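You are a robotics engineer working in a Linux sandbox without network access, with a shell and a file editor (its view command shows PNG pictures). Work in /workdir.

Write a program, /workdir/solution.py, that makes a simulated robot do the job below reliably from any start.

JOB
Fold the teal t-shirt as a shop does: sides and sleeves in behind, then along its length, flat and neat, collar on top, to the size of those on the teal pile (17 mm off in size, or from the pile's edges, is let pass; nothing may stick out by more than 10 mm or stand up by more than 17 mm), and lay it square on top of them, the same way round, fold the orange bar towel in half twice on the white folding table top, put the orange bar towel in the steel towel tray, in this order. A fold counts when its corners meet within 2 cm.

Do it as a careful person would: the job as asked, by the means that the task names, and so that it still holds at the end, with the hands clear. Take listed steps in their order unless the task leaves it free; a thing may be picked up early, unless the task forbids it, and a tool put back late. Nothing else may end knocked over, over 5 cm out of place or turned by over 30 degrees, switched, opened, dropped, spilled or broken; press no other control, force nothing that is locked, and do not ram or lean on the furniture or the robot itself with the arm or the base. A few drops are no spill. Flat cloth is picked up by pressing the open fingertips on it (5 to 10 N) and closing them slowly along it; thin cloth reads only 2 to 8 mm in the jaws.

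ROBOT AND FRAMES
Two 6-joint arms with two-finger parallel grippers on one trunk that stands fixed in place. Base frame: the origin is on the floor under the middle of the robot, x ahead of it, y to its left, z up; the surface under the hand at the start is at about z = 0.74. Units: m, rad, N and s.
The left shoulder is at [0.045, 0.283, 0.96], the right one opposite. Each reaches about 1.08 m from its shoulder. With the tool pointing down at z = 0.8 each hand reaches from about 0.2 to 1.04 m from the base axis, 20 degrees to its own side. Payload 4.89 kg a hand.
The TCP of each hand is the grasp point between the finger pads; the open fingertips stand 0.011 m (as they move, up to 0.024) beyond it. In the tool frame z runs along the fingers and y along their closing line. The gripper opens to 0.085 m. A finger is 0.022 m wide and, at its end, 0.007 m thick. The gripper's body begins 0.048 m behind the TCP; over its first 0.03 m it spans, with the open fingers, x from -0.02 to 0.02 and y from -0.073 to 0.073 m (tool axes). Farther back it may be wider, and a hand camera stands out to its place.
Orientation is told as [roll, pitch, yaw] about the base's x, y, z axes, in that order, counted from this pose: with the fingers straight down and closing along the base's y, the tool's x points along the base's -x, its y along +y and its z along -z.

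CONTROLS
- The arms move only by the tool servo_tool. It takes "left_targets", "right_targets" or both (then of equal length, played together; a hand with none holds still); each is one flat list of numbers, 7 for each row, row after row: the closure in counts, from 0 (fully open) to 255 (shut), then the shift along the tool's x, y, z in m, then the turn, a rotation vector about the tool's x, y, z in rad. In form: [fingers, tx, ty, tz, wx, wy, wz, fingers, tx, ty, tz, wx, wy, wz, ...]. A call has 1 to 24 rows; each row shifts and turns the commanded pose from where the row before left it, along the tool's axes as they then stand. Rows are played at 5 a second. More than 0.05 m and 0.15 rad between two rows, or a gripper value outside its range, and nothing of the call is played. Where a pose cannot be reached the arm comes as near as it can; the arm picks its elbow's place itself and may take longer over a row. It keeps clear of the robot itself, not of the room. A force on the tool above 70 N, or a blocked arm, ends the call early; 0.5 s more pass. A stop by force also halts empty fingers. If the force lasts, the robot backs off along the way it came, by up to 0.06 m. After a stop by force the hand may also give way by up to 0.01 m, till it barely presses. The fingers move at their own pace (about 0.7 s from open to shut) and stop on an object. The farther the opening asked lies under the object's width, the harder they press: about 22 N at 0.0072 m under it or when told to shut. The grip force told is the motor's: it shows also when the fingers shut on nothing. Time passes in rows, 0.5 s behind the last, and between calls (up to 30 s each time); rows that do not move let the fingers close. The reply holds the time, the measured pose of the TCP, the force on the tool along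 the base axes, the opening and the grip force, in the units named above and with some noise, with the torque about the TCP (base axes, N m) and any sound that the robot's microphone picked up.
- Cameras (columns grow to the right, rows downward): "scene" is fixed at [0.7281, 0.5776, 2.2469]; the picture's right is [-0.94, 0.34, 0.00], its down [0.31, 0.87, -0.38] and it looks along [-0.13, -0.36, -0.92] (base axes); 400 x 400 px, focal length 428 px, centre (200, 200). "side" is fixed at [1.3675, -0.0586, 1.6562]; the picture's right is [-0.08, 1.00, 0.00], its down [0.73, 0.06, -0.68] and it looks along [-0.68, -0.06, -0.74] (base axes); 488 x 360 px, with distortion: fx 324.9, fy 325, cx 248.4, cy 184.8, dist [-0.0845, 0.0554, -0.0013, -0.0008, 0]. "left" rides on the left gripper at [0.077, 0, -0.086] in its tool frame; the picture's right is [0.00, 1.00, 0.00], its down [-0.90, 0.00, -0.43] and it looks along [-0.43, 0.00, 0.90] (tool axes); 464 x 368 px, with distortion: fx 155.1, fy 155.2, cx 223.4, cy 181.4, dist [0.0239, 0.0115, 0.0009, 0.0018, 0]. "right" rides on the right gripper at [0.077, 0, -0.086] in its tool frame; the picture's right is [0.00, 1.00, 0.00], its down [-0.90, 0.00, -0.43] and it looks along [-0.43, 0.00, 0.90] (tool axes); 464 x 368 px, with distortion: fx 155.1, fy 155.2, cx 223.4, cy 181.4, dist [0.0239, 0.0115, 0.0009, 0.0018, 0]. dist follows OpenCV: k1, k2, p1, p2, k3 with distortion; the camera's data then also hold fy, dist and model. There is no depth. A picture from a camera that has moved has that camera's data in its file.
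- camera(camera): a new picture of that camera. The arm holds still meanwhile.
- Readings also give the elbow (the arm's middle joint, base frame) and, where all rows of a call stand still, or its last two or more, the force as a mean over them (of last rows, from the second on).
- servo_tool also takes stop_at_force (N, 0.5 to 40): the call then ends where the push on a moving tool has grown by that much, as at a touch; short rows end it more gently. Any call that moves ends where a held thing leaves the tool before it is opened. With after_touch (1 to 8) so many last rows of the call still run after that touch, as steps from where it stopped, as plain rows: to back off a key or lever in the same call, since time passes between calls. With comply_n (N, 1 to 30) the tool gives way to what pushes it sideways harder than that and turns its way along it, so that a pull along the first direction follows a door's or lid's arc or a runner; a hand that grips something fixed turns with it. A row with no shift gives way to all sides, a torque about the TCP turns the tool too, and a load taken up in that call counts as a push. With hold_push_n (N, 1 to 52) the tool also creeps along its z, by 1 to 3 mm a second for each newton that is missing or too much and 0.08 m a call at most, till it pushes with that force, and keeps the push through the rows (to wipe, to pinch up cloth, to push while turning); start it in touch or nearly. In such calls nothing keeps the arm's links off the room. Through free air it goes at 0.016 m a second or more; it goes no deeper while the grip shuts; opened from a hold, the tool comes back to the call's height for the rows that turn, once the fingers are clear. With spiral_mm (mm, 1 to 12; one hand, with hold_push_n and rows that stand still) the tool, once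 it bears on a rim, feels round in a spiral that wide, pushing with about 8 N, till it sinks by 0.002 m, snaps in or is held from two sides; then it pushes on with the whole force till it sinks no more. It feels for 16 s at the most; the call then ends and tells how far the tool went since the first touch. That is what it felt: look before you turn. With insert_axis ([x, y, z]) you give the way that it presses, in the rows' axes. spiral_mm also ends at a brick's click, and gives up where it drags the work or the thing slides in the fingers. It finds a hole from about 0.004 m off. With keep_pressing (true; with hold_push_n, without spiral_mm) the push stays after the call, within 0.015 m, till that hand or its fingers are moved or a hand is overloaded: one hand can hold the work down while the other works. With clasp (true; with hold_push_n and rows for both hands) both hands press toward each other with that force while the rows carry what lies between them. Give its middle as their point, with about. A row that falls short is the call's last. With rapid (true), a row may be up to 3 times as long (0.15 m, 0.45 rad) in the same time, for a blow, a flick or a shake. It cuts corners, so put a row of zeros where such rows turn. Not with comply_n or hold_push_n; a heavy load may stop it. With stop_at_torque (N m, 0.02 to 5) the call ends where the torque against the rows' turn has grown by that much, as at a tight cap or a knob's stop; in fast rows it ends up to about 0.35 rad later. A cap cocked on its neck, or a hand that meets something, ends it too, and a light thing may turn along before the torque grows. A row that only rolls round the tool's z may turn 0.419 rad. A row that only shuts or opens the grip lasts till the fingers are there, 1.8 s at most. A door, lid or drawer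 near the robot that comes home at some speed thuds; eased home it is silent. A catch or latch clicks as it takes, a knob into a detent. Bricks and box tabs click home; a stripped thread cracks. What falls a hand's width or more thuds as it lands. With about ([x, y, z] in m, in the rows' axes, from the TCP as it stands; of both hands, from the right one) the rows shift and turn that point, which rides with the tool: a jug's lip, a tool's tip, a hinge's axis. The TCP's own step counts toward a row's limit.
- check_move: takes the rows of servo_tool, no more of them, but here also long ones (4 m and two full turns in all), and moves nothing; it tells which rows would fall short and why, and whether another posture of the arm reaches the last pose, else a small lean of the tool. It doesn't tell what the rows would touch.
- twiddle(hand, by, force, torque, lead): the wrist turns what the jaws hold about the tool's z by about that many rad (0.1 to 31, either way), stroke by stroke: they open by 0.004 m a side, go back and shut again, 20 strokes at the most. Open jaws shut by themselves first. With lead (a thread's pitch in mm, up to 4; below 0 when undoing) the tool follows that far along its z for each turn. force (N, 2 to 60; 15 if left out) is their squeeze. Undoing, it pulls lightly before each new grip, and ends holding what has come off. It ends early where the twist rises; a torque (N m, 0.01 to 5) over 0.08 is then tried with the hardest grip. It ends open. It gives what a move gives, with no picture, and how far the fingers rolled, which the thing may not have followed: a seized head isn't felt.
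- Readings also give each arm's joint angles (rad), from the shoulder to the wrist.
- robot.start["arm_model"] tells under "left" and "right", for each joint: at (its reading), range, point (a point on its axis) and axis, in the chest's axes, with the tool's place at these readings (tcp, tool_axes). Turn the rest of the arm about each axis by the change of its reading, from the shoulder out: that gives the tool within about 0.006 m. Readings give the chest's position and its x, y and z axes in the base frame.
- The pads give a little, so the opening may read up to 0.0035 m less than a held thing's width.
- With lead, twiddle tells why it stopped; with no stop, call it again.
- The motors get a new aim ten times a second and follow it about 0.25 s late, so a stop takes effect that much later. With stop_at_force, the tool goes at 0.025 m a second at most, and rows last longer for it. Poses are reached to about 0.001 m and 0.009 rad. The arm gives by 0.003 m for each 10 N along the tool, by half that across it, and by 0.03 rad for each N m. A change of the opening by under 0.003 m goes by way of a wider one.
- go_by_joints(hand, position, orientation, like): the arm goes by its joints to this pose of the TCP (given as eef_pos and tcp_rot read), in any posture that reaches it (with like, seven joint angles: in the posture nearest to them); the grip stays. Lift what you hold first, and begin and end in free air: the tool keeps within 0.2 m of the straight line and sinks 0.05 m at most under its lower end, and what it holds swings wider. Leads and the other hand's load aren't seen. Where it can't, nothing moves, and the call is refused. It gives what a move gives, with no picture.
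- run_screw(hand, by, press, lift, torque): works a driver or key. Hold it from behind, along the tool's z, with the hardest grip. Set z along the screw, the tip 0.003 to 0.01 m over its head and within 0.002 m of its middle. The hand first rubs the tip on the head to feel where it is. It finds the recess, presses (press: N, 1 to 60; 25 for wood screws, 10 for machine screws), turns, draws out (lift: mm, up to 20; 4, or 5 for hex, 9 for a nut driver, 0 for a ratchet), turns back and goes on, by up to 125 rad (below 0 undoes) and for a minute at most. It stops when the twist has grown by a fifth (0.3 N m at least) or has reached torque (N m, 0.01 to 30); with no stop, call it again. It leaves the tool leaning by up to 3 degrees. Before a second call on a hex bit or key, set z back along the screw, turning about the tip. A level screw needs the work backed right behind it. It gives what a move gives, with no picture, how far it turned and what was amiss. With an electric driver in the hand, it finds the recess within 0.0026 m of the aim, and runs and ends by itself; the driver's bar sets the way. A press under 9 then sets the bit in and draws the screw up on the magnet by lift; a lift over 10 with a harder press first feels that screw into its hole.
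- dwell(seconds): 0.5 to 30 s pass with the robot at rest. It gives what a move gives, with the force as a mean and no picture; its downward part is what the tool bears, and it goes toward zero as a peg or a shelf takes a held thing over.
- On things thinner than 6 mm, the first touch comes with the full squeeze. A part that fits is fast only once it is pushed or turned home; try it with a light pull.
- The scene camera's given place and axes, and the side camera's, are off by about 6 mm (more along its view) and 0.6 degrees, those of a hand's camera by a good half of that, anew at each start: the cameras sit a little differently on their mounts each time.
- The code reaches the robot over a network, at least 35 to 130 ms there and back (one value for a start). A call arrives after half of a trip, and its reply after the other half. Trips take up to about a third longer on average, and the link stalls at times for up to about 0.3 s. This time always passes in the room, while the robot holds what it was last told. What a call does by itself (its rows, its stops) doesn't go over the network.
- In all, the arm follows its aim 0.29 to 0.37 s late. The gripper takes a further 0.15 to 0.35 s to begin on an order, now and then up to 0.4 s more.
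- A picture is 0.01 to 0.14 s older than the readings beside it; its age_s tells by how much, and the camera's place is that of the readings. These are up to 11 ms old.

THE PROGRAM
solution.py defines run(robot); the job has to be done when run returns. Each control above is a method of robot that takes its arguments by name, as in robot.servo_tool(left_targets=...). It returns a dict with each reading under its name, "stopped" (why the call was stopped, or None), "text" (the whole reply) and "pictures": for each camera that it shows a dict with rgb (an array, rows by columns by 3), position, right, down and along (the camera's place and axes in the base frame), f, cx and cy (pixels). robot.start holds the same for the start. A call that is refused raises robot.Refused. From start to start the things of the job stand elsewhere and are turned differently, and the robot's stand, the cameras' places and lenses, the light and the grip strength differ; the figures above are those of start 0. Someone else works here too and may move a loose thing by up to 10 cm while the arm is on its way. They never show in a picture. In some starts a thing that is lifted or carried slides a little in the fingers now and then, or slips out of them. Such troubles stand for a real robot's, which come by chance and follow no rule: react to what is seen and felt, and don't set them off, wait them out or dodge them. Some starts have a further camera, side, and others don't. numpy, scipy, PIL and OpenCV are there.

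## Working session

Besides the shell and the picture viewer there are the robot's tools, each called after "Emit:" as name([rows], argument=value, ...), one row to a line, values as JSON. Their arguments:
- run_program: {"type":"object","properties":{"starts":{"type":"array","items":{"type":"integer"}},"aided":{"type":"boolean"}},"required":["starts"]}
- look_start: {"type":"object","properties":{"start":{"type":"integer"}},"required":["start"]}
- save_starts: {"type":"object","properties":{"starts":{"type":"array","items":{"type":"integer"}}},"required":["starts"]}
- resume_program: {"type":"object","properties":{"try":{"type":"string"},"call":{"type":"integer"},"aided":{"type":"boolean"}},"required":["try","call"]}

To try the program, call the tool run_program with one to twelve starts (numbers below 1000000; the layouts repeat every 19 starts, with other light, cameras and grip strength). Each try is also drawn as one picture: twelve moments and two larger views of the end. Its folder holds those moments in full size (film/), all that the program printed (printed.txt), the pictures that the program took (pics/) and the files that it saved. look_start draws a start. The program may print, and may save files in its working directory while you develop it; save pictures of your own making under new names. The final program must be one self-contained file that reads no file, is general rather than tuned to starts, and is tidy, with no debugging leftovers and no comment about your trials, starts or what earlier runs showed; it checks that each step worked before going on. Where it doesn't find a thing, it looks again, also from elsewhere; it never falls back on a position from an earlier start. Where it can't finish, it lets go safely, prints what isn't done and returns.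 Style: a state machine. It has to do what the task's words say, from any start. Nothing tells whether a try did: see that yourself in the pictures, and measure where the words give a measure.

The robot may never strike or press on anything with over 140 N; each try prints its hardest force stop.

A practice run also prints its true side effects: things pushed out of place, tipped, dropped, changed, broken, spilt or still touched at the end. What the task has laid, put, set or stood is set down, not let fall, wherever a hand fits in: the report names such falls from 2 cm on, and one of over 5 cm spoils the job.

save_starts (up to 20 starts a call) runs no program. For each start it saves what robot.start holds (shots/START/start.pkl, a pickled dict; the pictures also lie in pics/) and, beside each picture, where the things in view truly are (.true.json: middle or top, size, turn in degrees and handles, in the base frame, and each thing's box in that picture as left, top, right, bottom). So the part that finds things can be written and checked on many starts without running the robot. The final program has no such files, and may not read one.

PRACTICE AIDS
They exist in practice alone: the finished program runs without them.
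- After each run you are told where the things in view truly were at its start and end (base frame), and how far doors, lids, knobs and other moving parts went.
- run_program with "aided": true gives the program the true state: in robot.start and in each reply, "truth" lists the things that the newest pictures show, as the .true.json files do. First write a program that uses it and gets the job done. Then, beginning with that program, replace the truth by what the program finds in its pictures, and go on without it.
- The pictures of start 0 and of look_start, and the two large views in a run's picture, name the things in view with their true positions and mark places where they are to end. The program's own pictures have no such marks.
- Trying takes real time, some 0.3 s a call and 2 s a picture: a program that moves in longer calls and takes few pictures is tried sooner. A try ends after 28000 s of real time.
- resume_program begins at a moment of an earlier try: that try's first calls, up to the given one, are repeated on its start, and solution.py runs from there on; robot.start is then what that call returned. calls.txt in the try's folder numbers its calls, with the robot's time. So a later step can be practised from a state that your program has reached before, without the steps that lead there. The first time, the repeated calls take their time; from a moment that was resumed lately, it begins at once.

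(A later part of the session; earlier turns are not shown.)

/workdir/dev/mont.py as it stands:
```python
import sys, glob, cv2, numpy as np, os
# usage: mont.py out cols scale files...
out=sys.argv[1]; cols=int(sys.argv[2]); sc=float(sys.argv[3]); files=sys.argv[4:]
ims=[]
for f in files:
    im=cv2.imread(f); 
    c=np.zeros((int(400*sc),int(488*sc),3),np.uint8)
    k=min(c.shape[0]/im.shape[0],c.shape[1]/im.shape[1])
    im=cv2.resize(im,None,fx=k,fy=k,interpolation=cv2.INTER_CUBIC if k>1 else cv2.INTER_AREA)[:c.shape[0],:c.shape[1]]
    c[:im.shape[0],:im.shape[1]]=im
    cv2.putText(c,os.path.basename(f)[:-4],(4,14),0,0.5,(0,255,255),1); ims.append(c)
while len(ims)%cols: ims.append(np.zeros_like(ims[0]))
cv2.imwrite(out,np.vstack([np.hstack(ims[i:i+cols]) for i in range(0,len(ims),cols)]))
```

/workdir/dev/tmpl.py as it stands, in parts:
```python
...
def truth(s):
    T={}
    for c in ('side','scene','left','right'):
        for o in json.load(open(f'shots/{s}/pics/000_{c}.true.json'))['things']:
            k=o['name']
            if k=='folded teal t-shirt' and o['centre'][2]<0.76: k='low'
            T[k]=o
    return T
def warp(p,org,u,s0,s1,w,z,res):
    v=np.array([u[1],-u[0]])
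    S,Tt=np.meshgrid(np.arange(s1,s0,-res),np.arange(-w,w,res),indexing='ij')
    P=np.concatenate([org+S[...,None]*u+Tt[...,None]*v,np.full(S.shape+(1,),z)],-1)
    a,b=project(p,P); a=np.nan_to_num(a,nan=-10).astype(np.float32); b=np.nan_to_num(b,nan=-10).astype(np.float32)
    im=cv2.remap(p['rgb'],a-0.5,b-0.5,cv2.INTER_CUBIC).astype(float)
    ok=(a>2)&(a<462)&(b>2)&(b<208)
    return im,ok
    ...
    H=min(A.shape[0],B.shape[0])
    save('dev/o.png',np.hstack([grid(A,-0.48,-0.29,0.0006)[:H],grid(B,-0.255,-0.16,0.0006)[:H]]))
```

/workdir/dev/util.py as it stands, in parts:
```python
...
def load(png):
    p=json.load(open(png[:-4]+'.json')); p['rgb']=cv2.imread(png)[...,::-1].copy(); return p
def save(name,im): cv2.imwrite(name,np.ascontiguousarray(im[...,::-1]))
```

```bash
cd /workdir; ls runs/005_start13/pics | grep png | tr '\n' ' '; cat > dev/v2.py <<'EOF'
import sys,glob; sys.path.insert(0,'dev')
from tmpl import *
run=sys.argv[1]; ims=[]
for s in eval(sys.argv[2]):
    T=truth(s); p=T['folded teal t-shirt']; a=np.radians(p['yaw']-90); pu=-np.array([np.cos(a),np.sin(a)])
    h='left' if p['centre'][1]>0 else 'right'
    f=sorted(glob.glob(f'runs/{run}_start{s}/pics/*_{h}.png'))[int(sys.argv[3])]
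    im,ok=warp(load(f),np.array(p['centre'][:2]),pu,-0.16,0.16,0.14,0.795,0.0008)
    im=np.ascontiguousarray(im.clip(0,255).astype(np.uint8))
    c=lambda s,t:(int((t+0.14)/0.0008),int((0.16-s)/0.0008))
    cv2.rectangle(im,c(0.1145,-0.0945),c(-0.1145,0.0945),(255,0,0),1); cv2.putText(im,str(s),(4,16),0,0.6,(255,0,0),2)
    ims.append(im)
while len(ims)%4: ims.append(ims[0]*0)
save('dev/o.png',np.vstack([np.hstack(ims[i:i+4]) for i in range(0,len(ims),4)]))
EOF
python3 dev/v2.py 005 "[0,13,12,7,14,6,10,8]" -3
```

```text
000_left.png 000_right.png 000_scene.png 000_side.png 004_left.png 007_left.png 010_left.png 013_left.png 027_left.png 030_left.png 044_left.png 047_left.png 049_side.png 056_side.png 059_side.png 061_side.png 066_side.png 069_side.png 073_left.png 076_left.png 078_left.png 080_left.png 083_side.png 
```

View /workdir/dev/o.png

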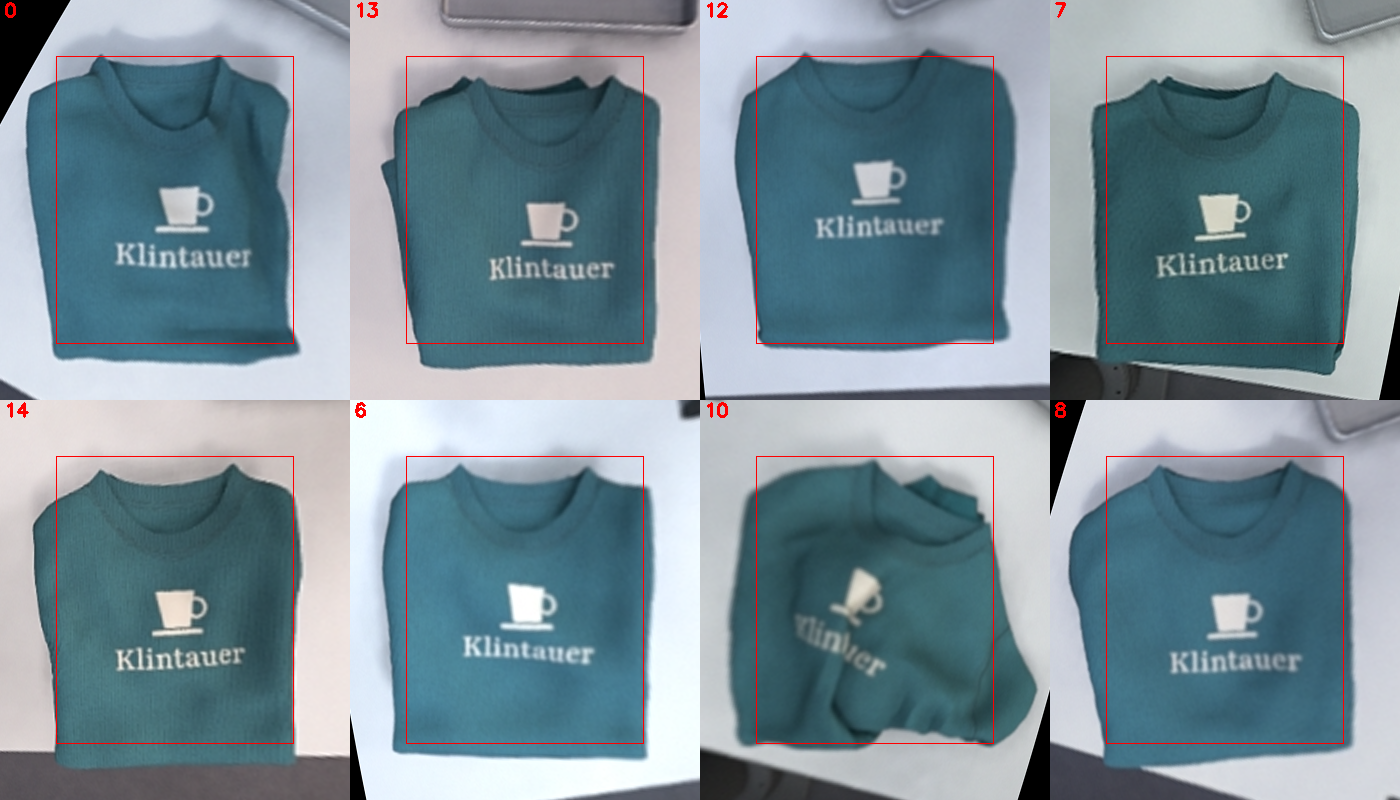

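View /workdir/runs/005_start13/film.png

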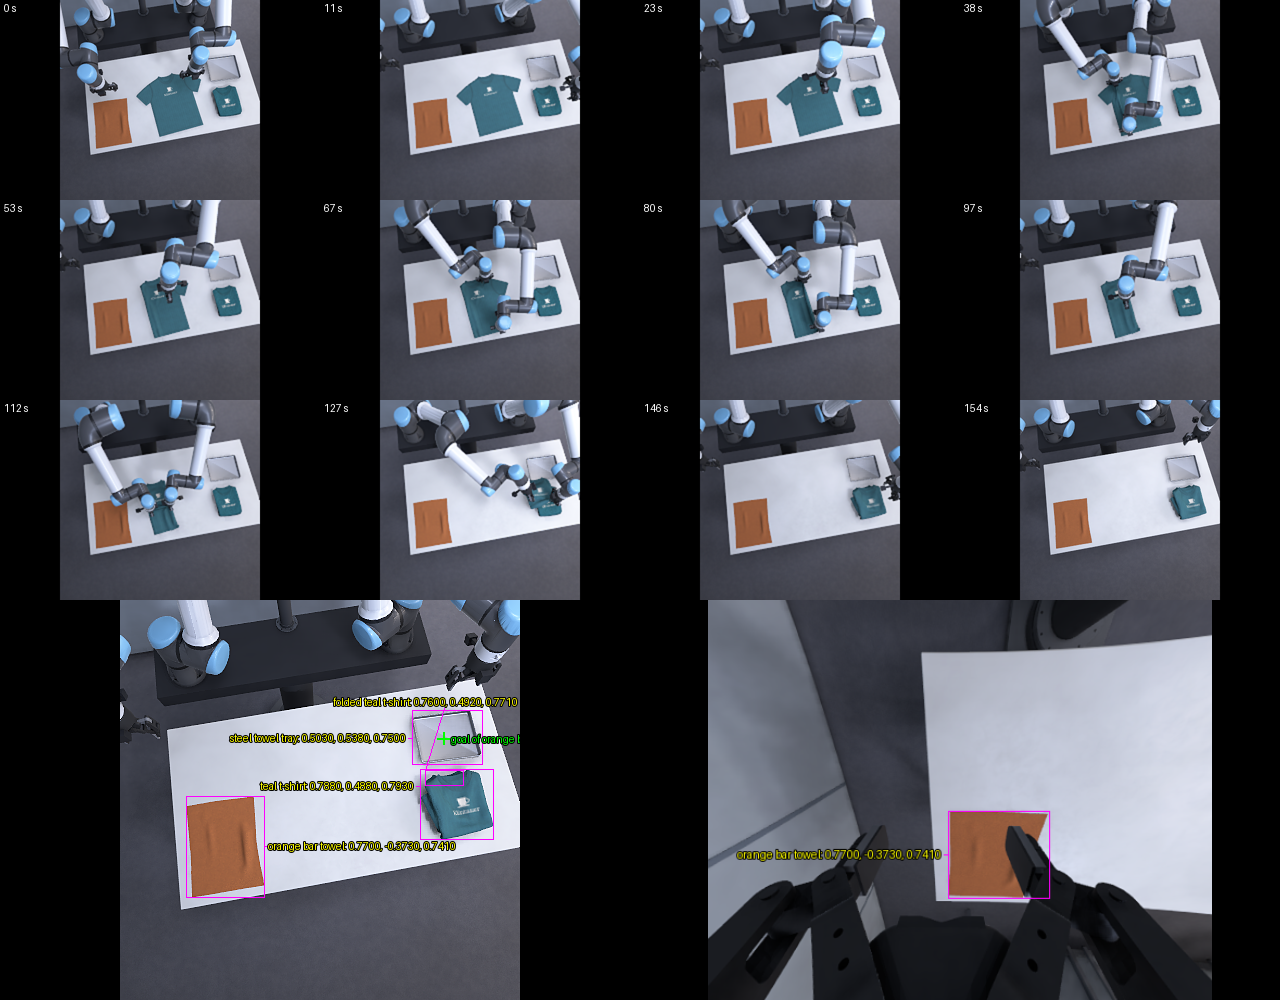

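```bash
cd /workdir; python3 - <<'EOF'
import glob,cv2,numpy as np
ims=[]
for s in [0,13,12,7,14,6,8]:
    h='right' if s==7 else 'left'
    fs=sorted(glob.glob(f'runs/005_start{s}/pics/*_{h}.png'))
    for f in fs[-2:]:
        im=cv2.imread(f)[40:220,110:340]; im=cv2.resize(im,None,fx=1.7,fy=1.7,interpolation=cv2.INTER_CUBIC); cv2.putText(im,str(s),(4,16),0,0.6,(0,0,255),2); ims.append(im)
ims+= [ims[0]*0]*2
cv2.imwrite('dev/m.png',np.vstack([np.hstack(ims[i:i+4]) for i in range(0,16,4)]))
ims=[]
for s in [13,8]:
    for f in sorted(glob.glob(f'runs/005_start{s}/pics/*_side.png'))[1:7]:
        im=cv2.imread(f); ims.append(cv2.resize(im[60:330,120:460],None,fx=1.45,fy=1.45,interpolation=cv2.INTER_CUBIC))
cv2.imwrite('dev/m2.png',np.vstack([np.hstack(ims[i:i+3]) for i in range(0,12,3)]))
EOF
```

```text
(no output)
```

View /workdir/dev/m.png

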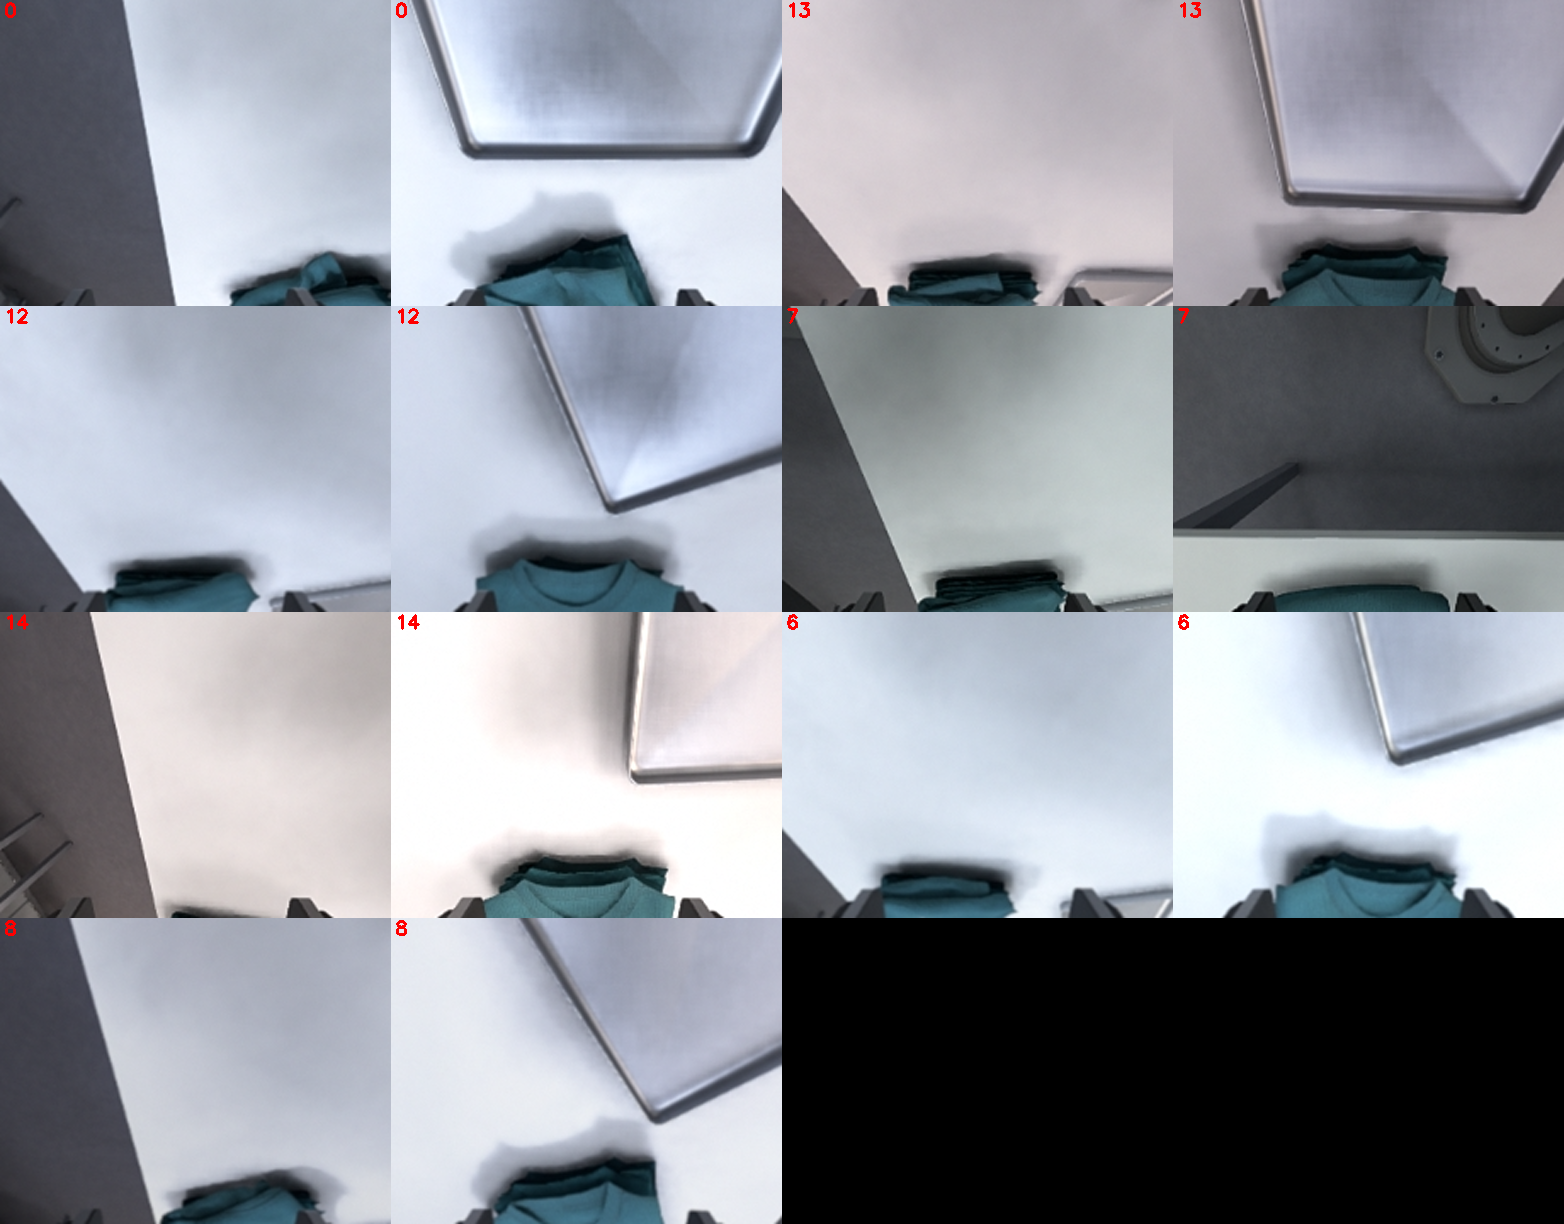

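View /workdir/dev/m2.png

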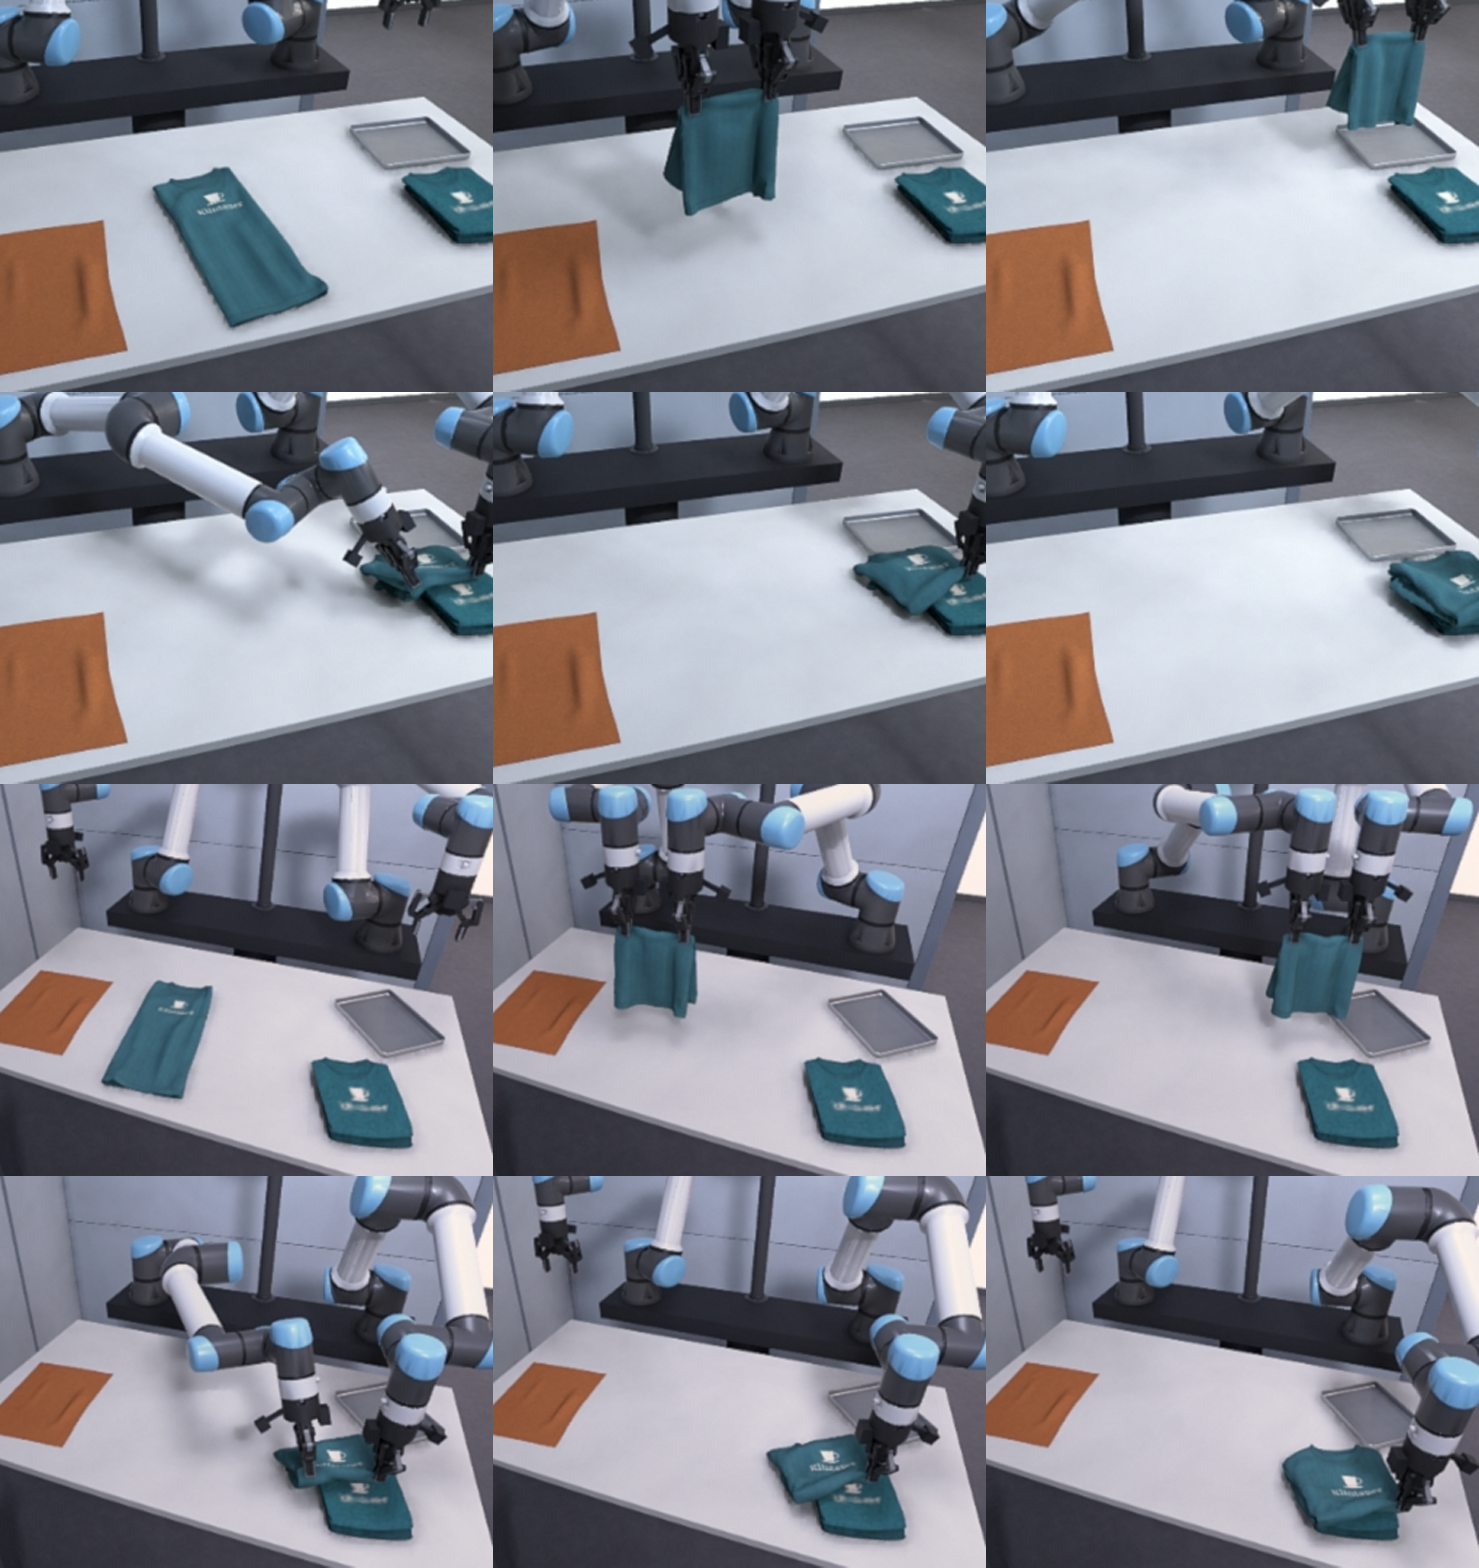

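```bash
cd /workdir; tail -4 runs/005_start2/calls.txt | cut -c1-400; ls runs/005_start2/film runs/005_start2/pics | tr '\n' ' '; python3 dev/mont.py dev/m.png 3 1.0 $(ls runs/005_start2/film/* | tail -4 | head -2) $(ls runs/005_start2/pics/*side.png | tail -1) $(ls runs/005_start1/pics/*side.png | tail -1) $(ls runs/005_start1/pics/*left.png | tail -1) $(ls runs/005_start9/pics/*side.png | tail -1); grep -h pinch runs/005_start{0,13,12,7,14,6,10,8}/printed.txt | sed -E 's/real=[0-9]+//; s/\[[^]]*, ([-0-9.]+, [-0-9.]+)\]/[\1]/g' | cut -c1-150
```

```text
18 46.8 s servo_tool
19 48.4 s servo_tool
20 52.5 s servo_tool
21 52.6 s camera
runs/005_start2/film: 00_0s.png 01_8s.png 02_8s.png 03_14s.png 04_19s.png 05_26s.png 06_26s.png 07_35s.png 08_46s.png 09_53s.png 10_53s.png 11_53s.png  runs/005_start2/pics: 000_left.json 000_left.png 000_right.json 000_right.png 000_scene.json 000_scene.png 000_side.json 000_side.png 003_left.json 003_left.png 017_right.json 017_right.png 020_right.json 020_right.png 028_side.json 028_side.png pinch t=40.3   | r [-0.042, -0.006] w4.5 f6 Fz6.5 | l [0.0, -0.002] w4.2 f7 Fz6.2
pinch t=74.8   | r [-0.175, -0.018] w0.9 f22 Fz5.7 | l [-0.008, -0.001] w4.0 f22 Fz7.8
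pinch t=118.0   | l [-0.002, 0.005] w6.4 f4 Fz7.2 | r [-0.003, -0.0] w6.6 f19 Fz5.9
pinch t=38.4   | l [-0.059, -0.002] w4.3 f15 Fz7.5 | r [-0.004, 0.001] w3.0 f20 Fz6.9
pinch t=75.2   | l [-0.0, 0.004] w2.9 f21 Fz6.9 | r [-0.005, 0.004] w4.0 f21 Fz6.7
pinch t=112.3   | l [-0.009, 0.001] w8.1 f16 Fz6.9 | r [-0.001, -0.005] w6.6 f17 Fz7.1
pinch t=37.8   | r [-0.002, 0.001] w3.8 f23 Fz6.2 | l [-0.003, 0.005] w3.5 f23 Fz6.9
pinch t=76.4   | r [-0.009, -0.003] w3.8 f5 Fz6.1 | l [-0.005, 0.004] w3.5 f23 Fz8.2
pinch t=117.0   | l [-0.005, 0.003] w8.0 f7 Fz6.6 | r [-0.004, -0.0] w5.4 f15 Fz6.6
pinch t=36.5   | r [0.0, -0.002] w3.1 f18 Fz6.3 | l [-0.005, 0.004] w3.6 f20 Fz5.8
pinch t=70.5   | r [-0.005, 0.002] w2.7 f21 Fz6.7 | l [-0.004, 0.002] w4.0 f19 Fz7.3
pinch t=111.9   | l [-0.002, 0.004] w8.9 f7 Fz6.8 | r [-0.002, -0.005] w8.2 f7 Fz6.4
pinch t=42.3   | r [-0.145, -0.008] w3.9 f19 Fz7.8 | l [-0.005, 0.002] w5.4 f4 Fz8.7
pinch t=82.6   | r [-0.255, -0.022] w4.9 f3 Fz7.6 | l [-0.003, -0.002] w4.6 f3 Fz6.2
pinch t=120.7   | l [-0.008, 0.066] w7.3 f19 Fz6.3 | r [-0.001, -0.065] w7.1 f20 Fz8.1
pinch t=37.5   | r [-0.039, -0.007] w3.4 f28 Fz7.7 | l [-0.002, 0.004] w3.7 f28 Fz6.0
pinch t=78.2   | r [-0.172, -0.018] w1.8 f27 Fz7.5 | l [-0.002, -0.0] w5.1 f3 Fz7.1
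pinch t=116.6   | l [-0.007, 0.001] w7.1 f17 Fz5.8 | r [-0.004, -0.005] w6.2 f17 Fz7.6
pinch t=41.6   | r [-0.002, -0.002] w1.4 f27 Fz7.6 | l [-0.004, 0.003] w3.3 f27 Fz8.0
pinch t=73.4  stopped in row 6 (right hand): the held thing left the tool; the commanded pose is now the measured one | r [-0.003, -0.003] w4.0 f1 Fz1
pinch t=114.1   | l [-0.004, 0.009] w7.7 f7 Fz7.6 | r [0.0, -0.005] w3.1 f26 Fz6.8
pinch t=39.7   | r [-0.009, -0.006] w5.1 f4 Fz6.4 | l [-0.005, 0.004] w3.4 f20 Fz5.4
pinch t=77.0   | r [-0.005, -0.0] w2.7 f7 Fz7.6 | l [-0.005, 0.007] w3.3 f21 Fz8.5
pinch t=117.7   | l [-0.005, 0.009] w8.2 f7 Fz6.9 | r [-0.009, 0.001] w8.8 f7 Fz6.3
```

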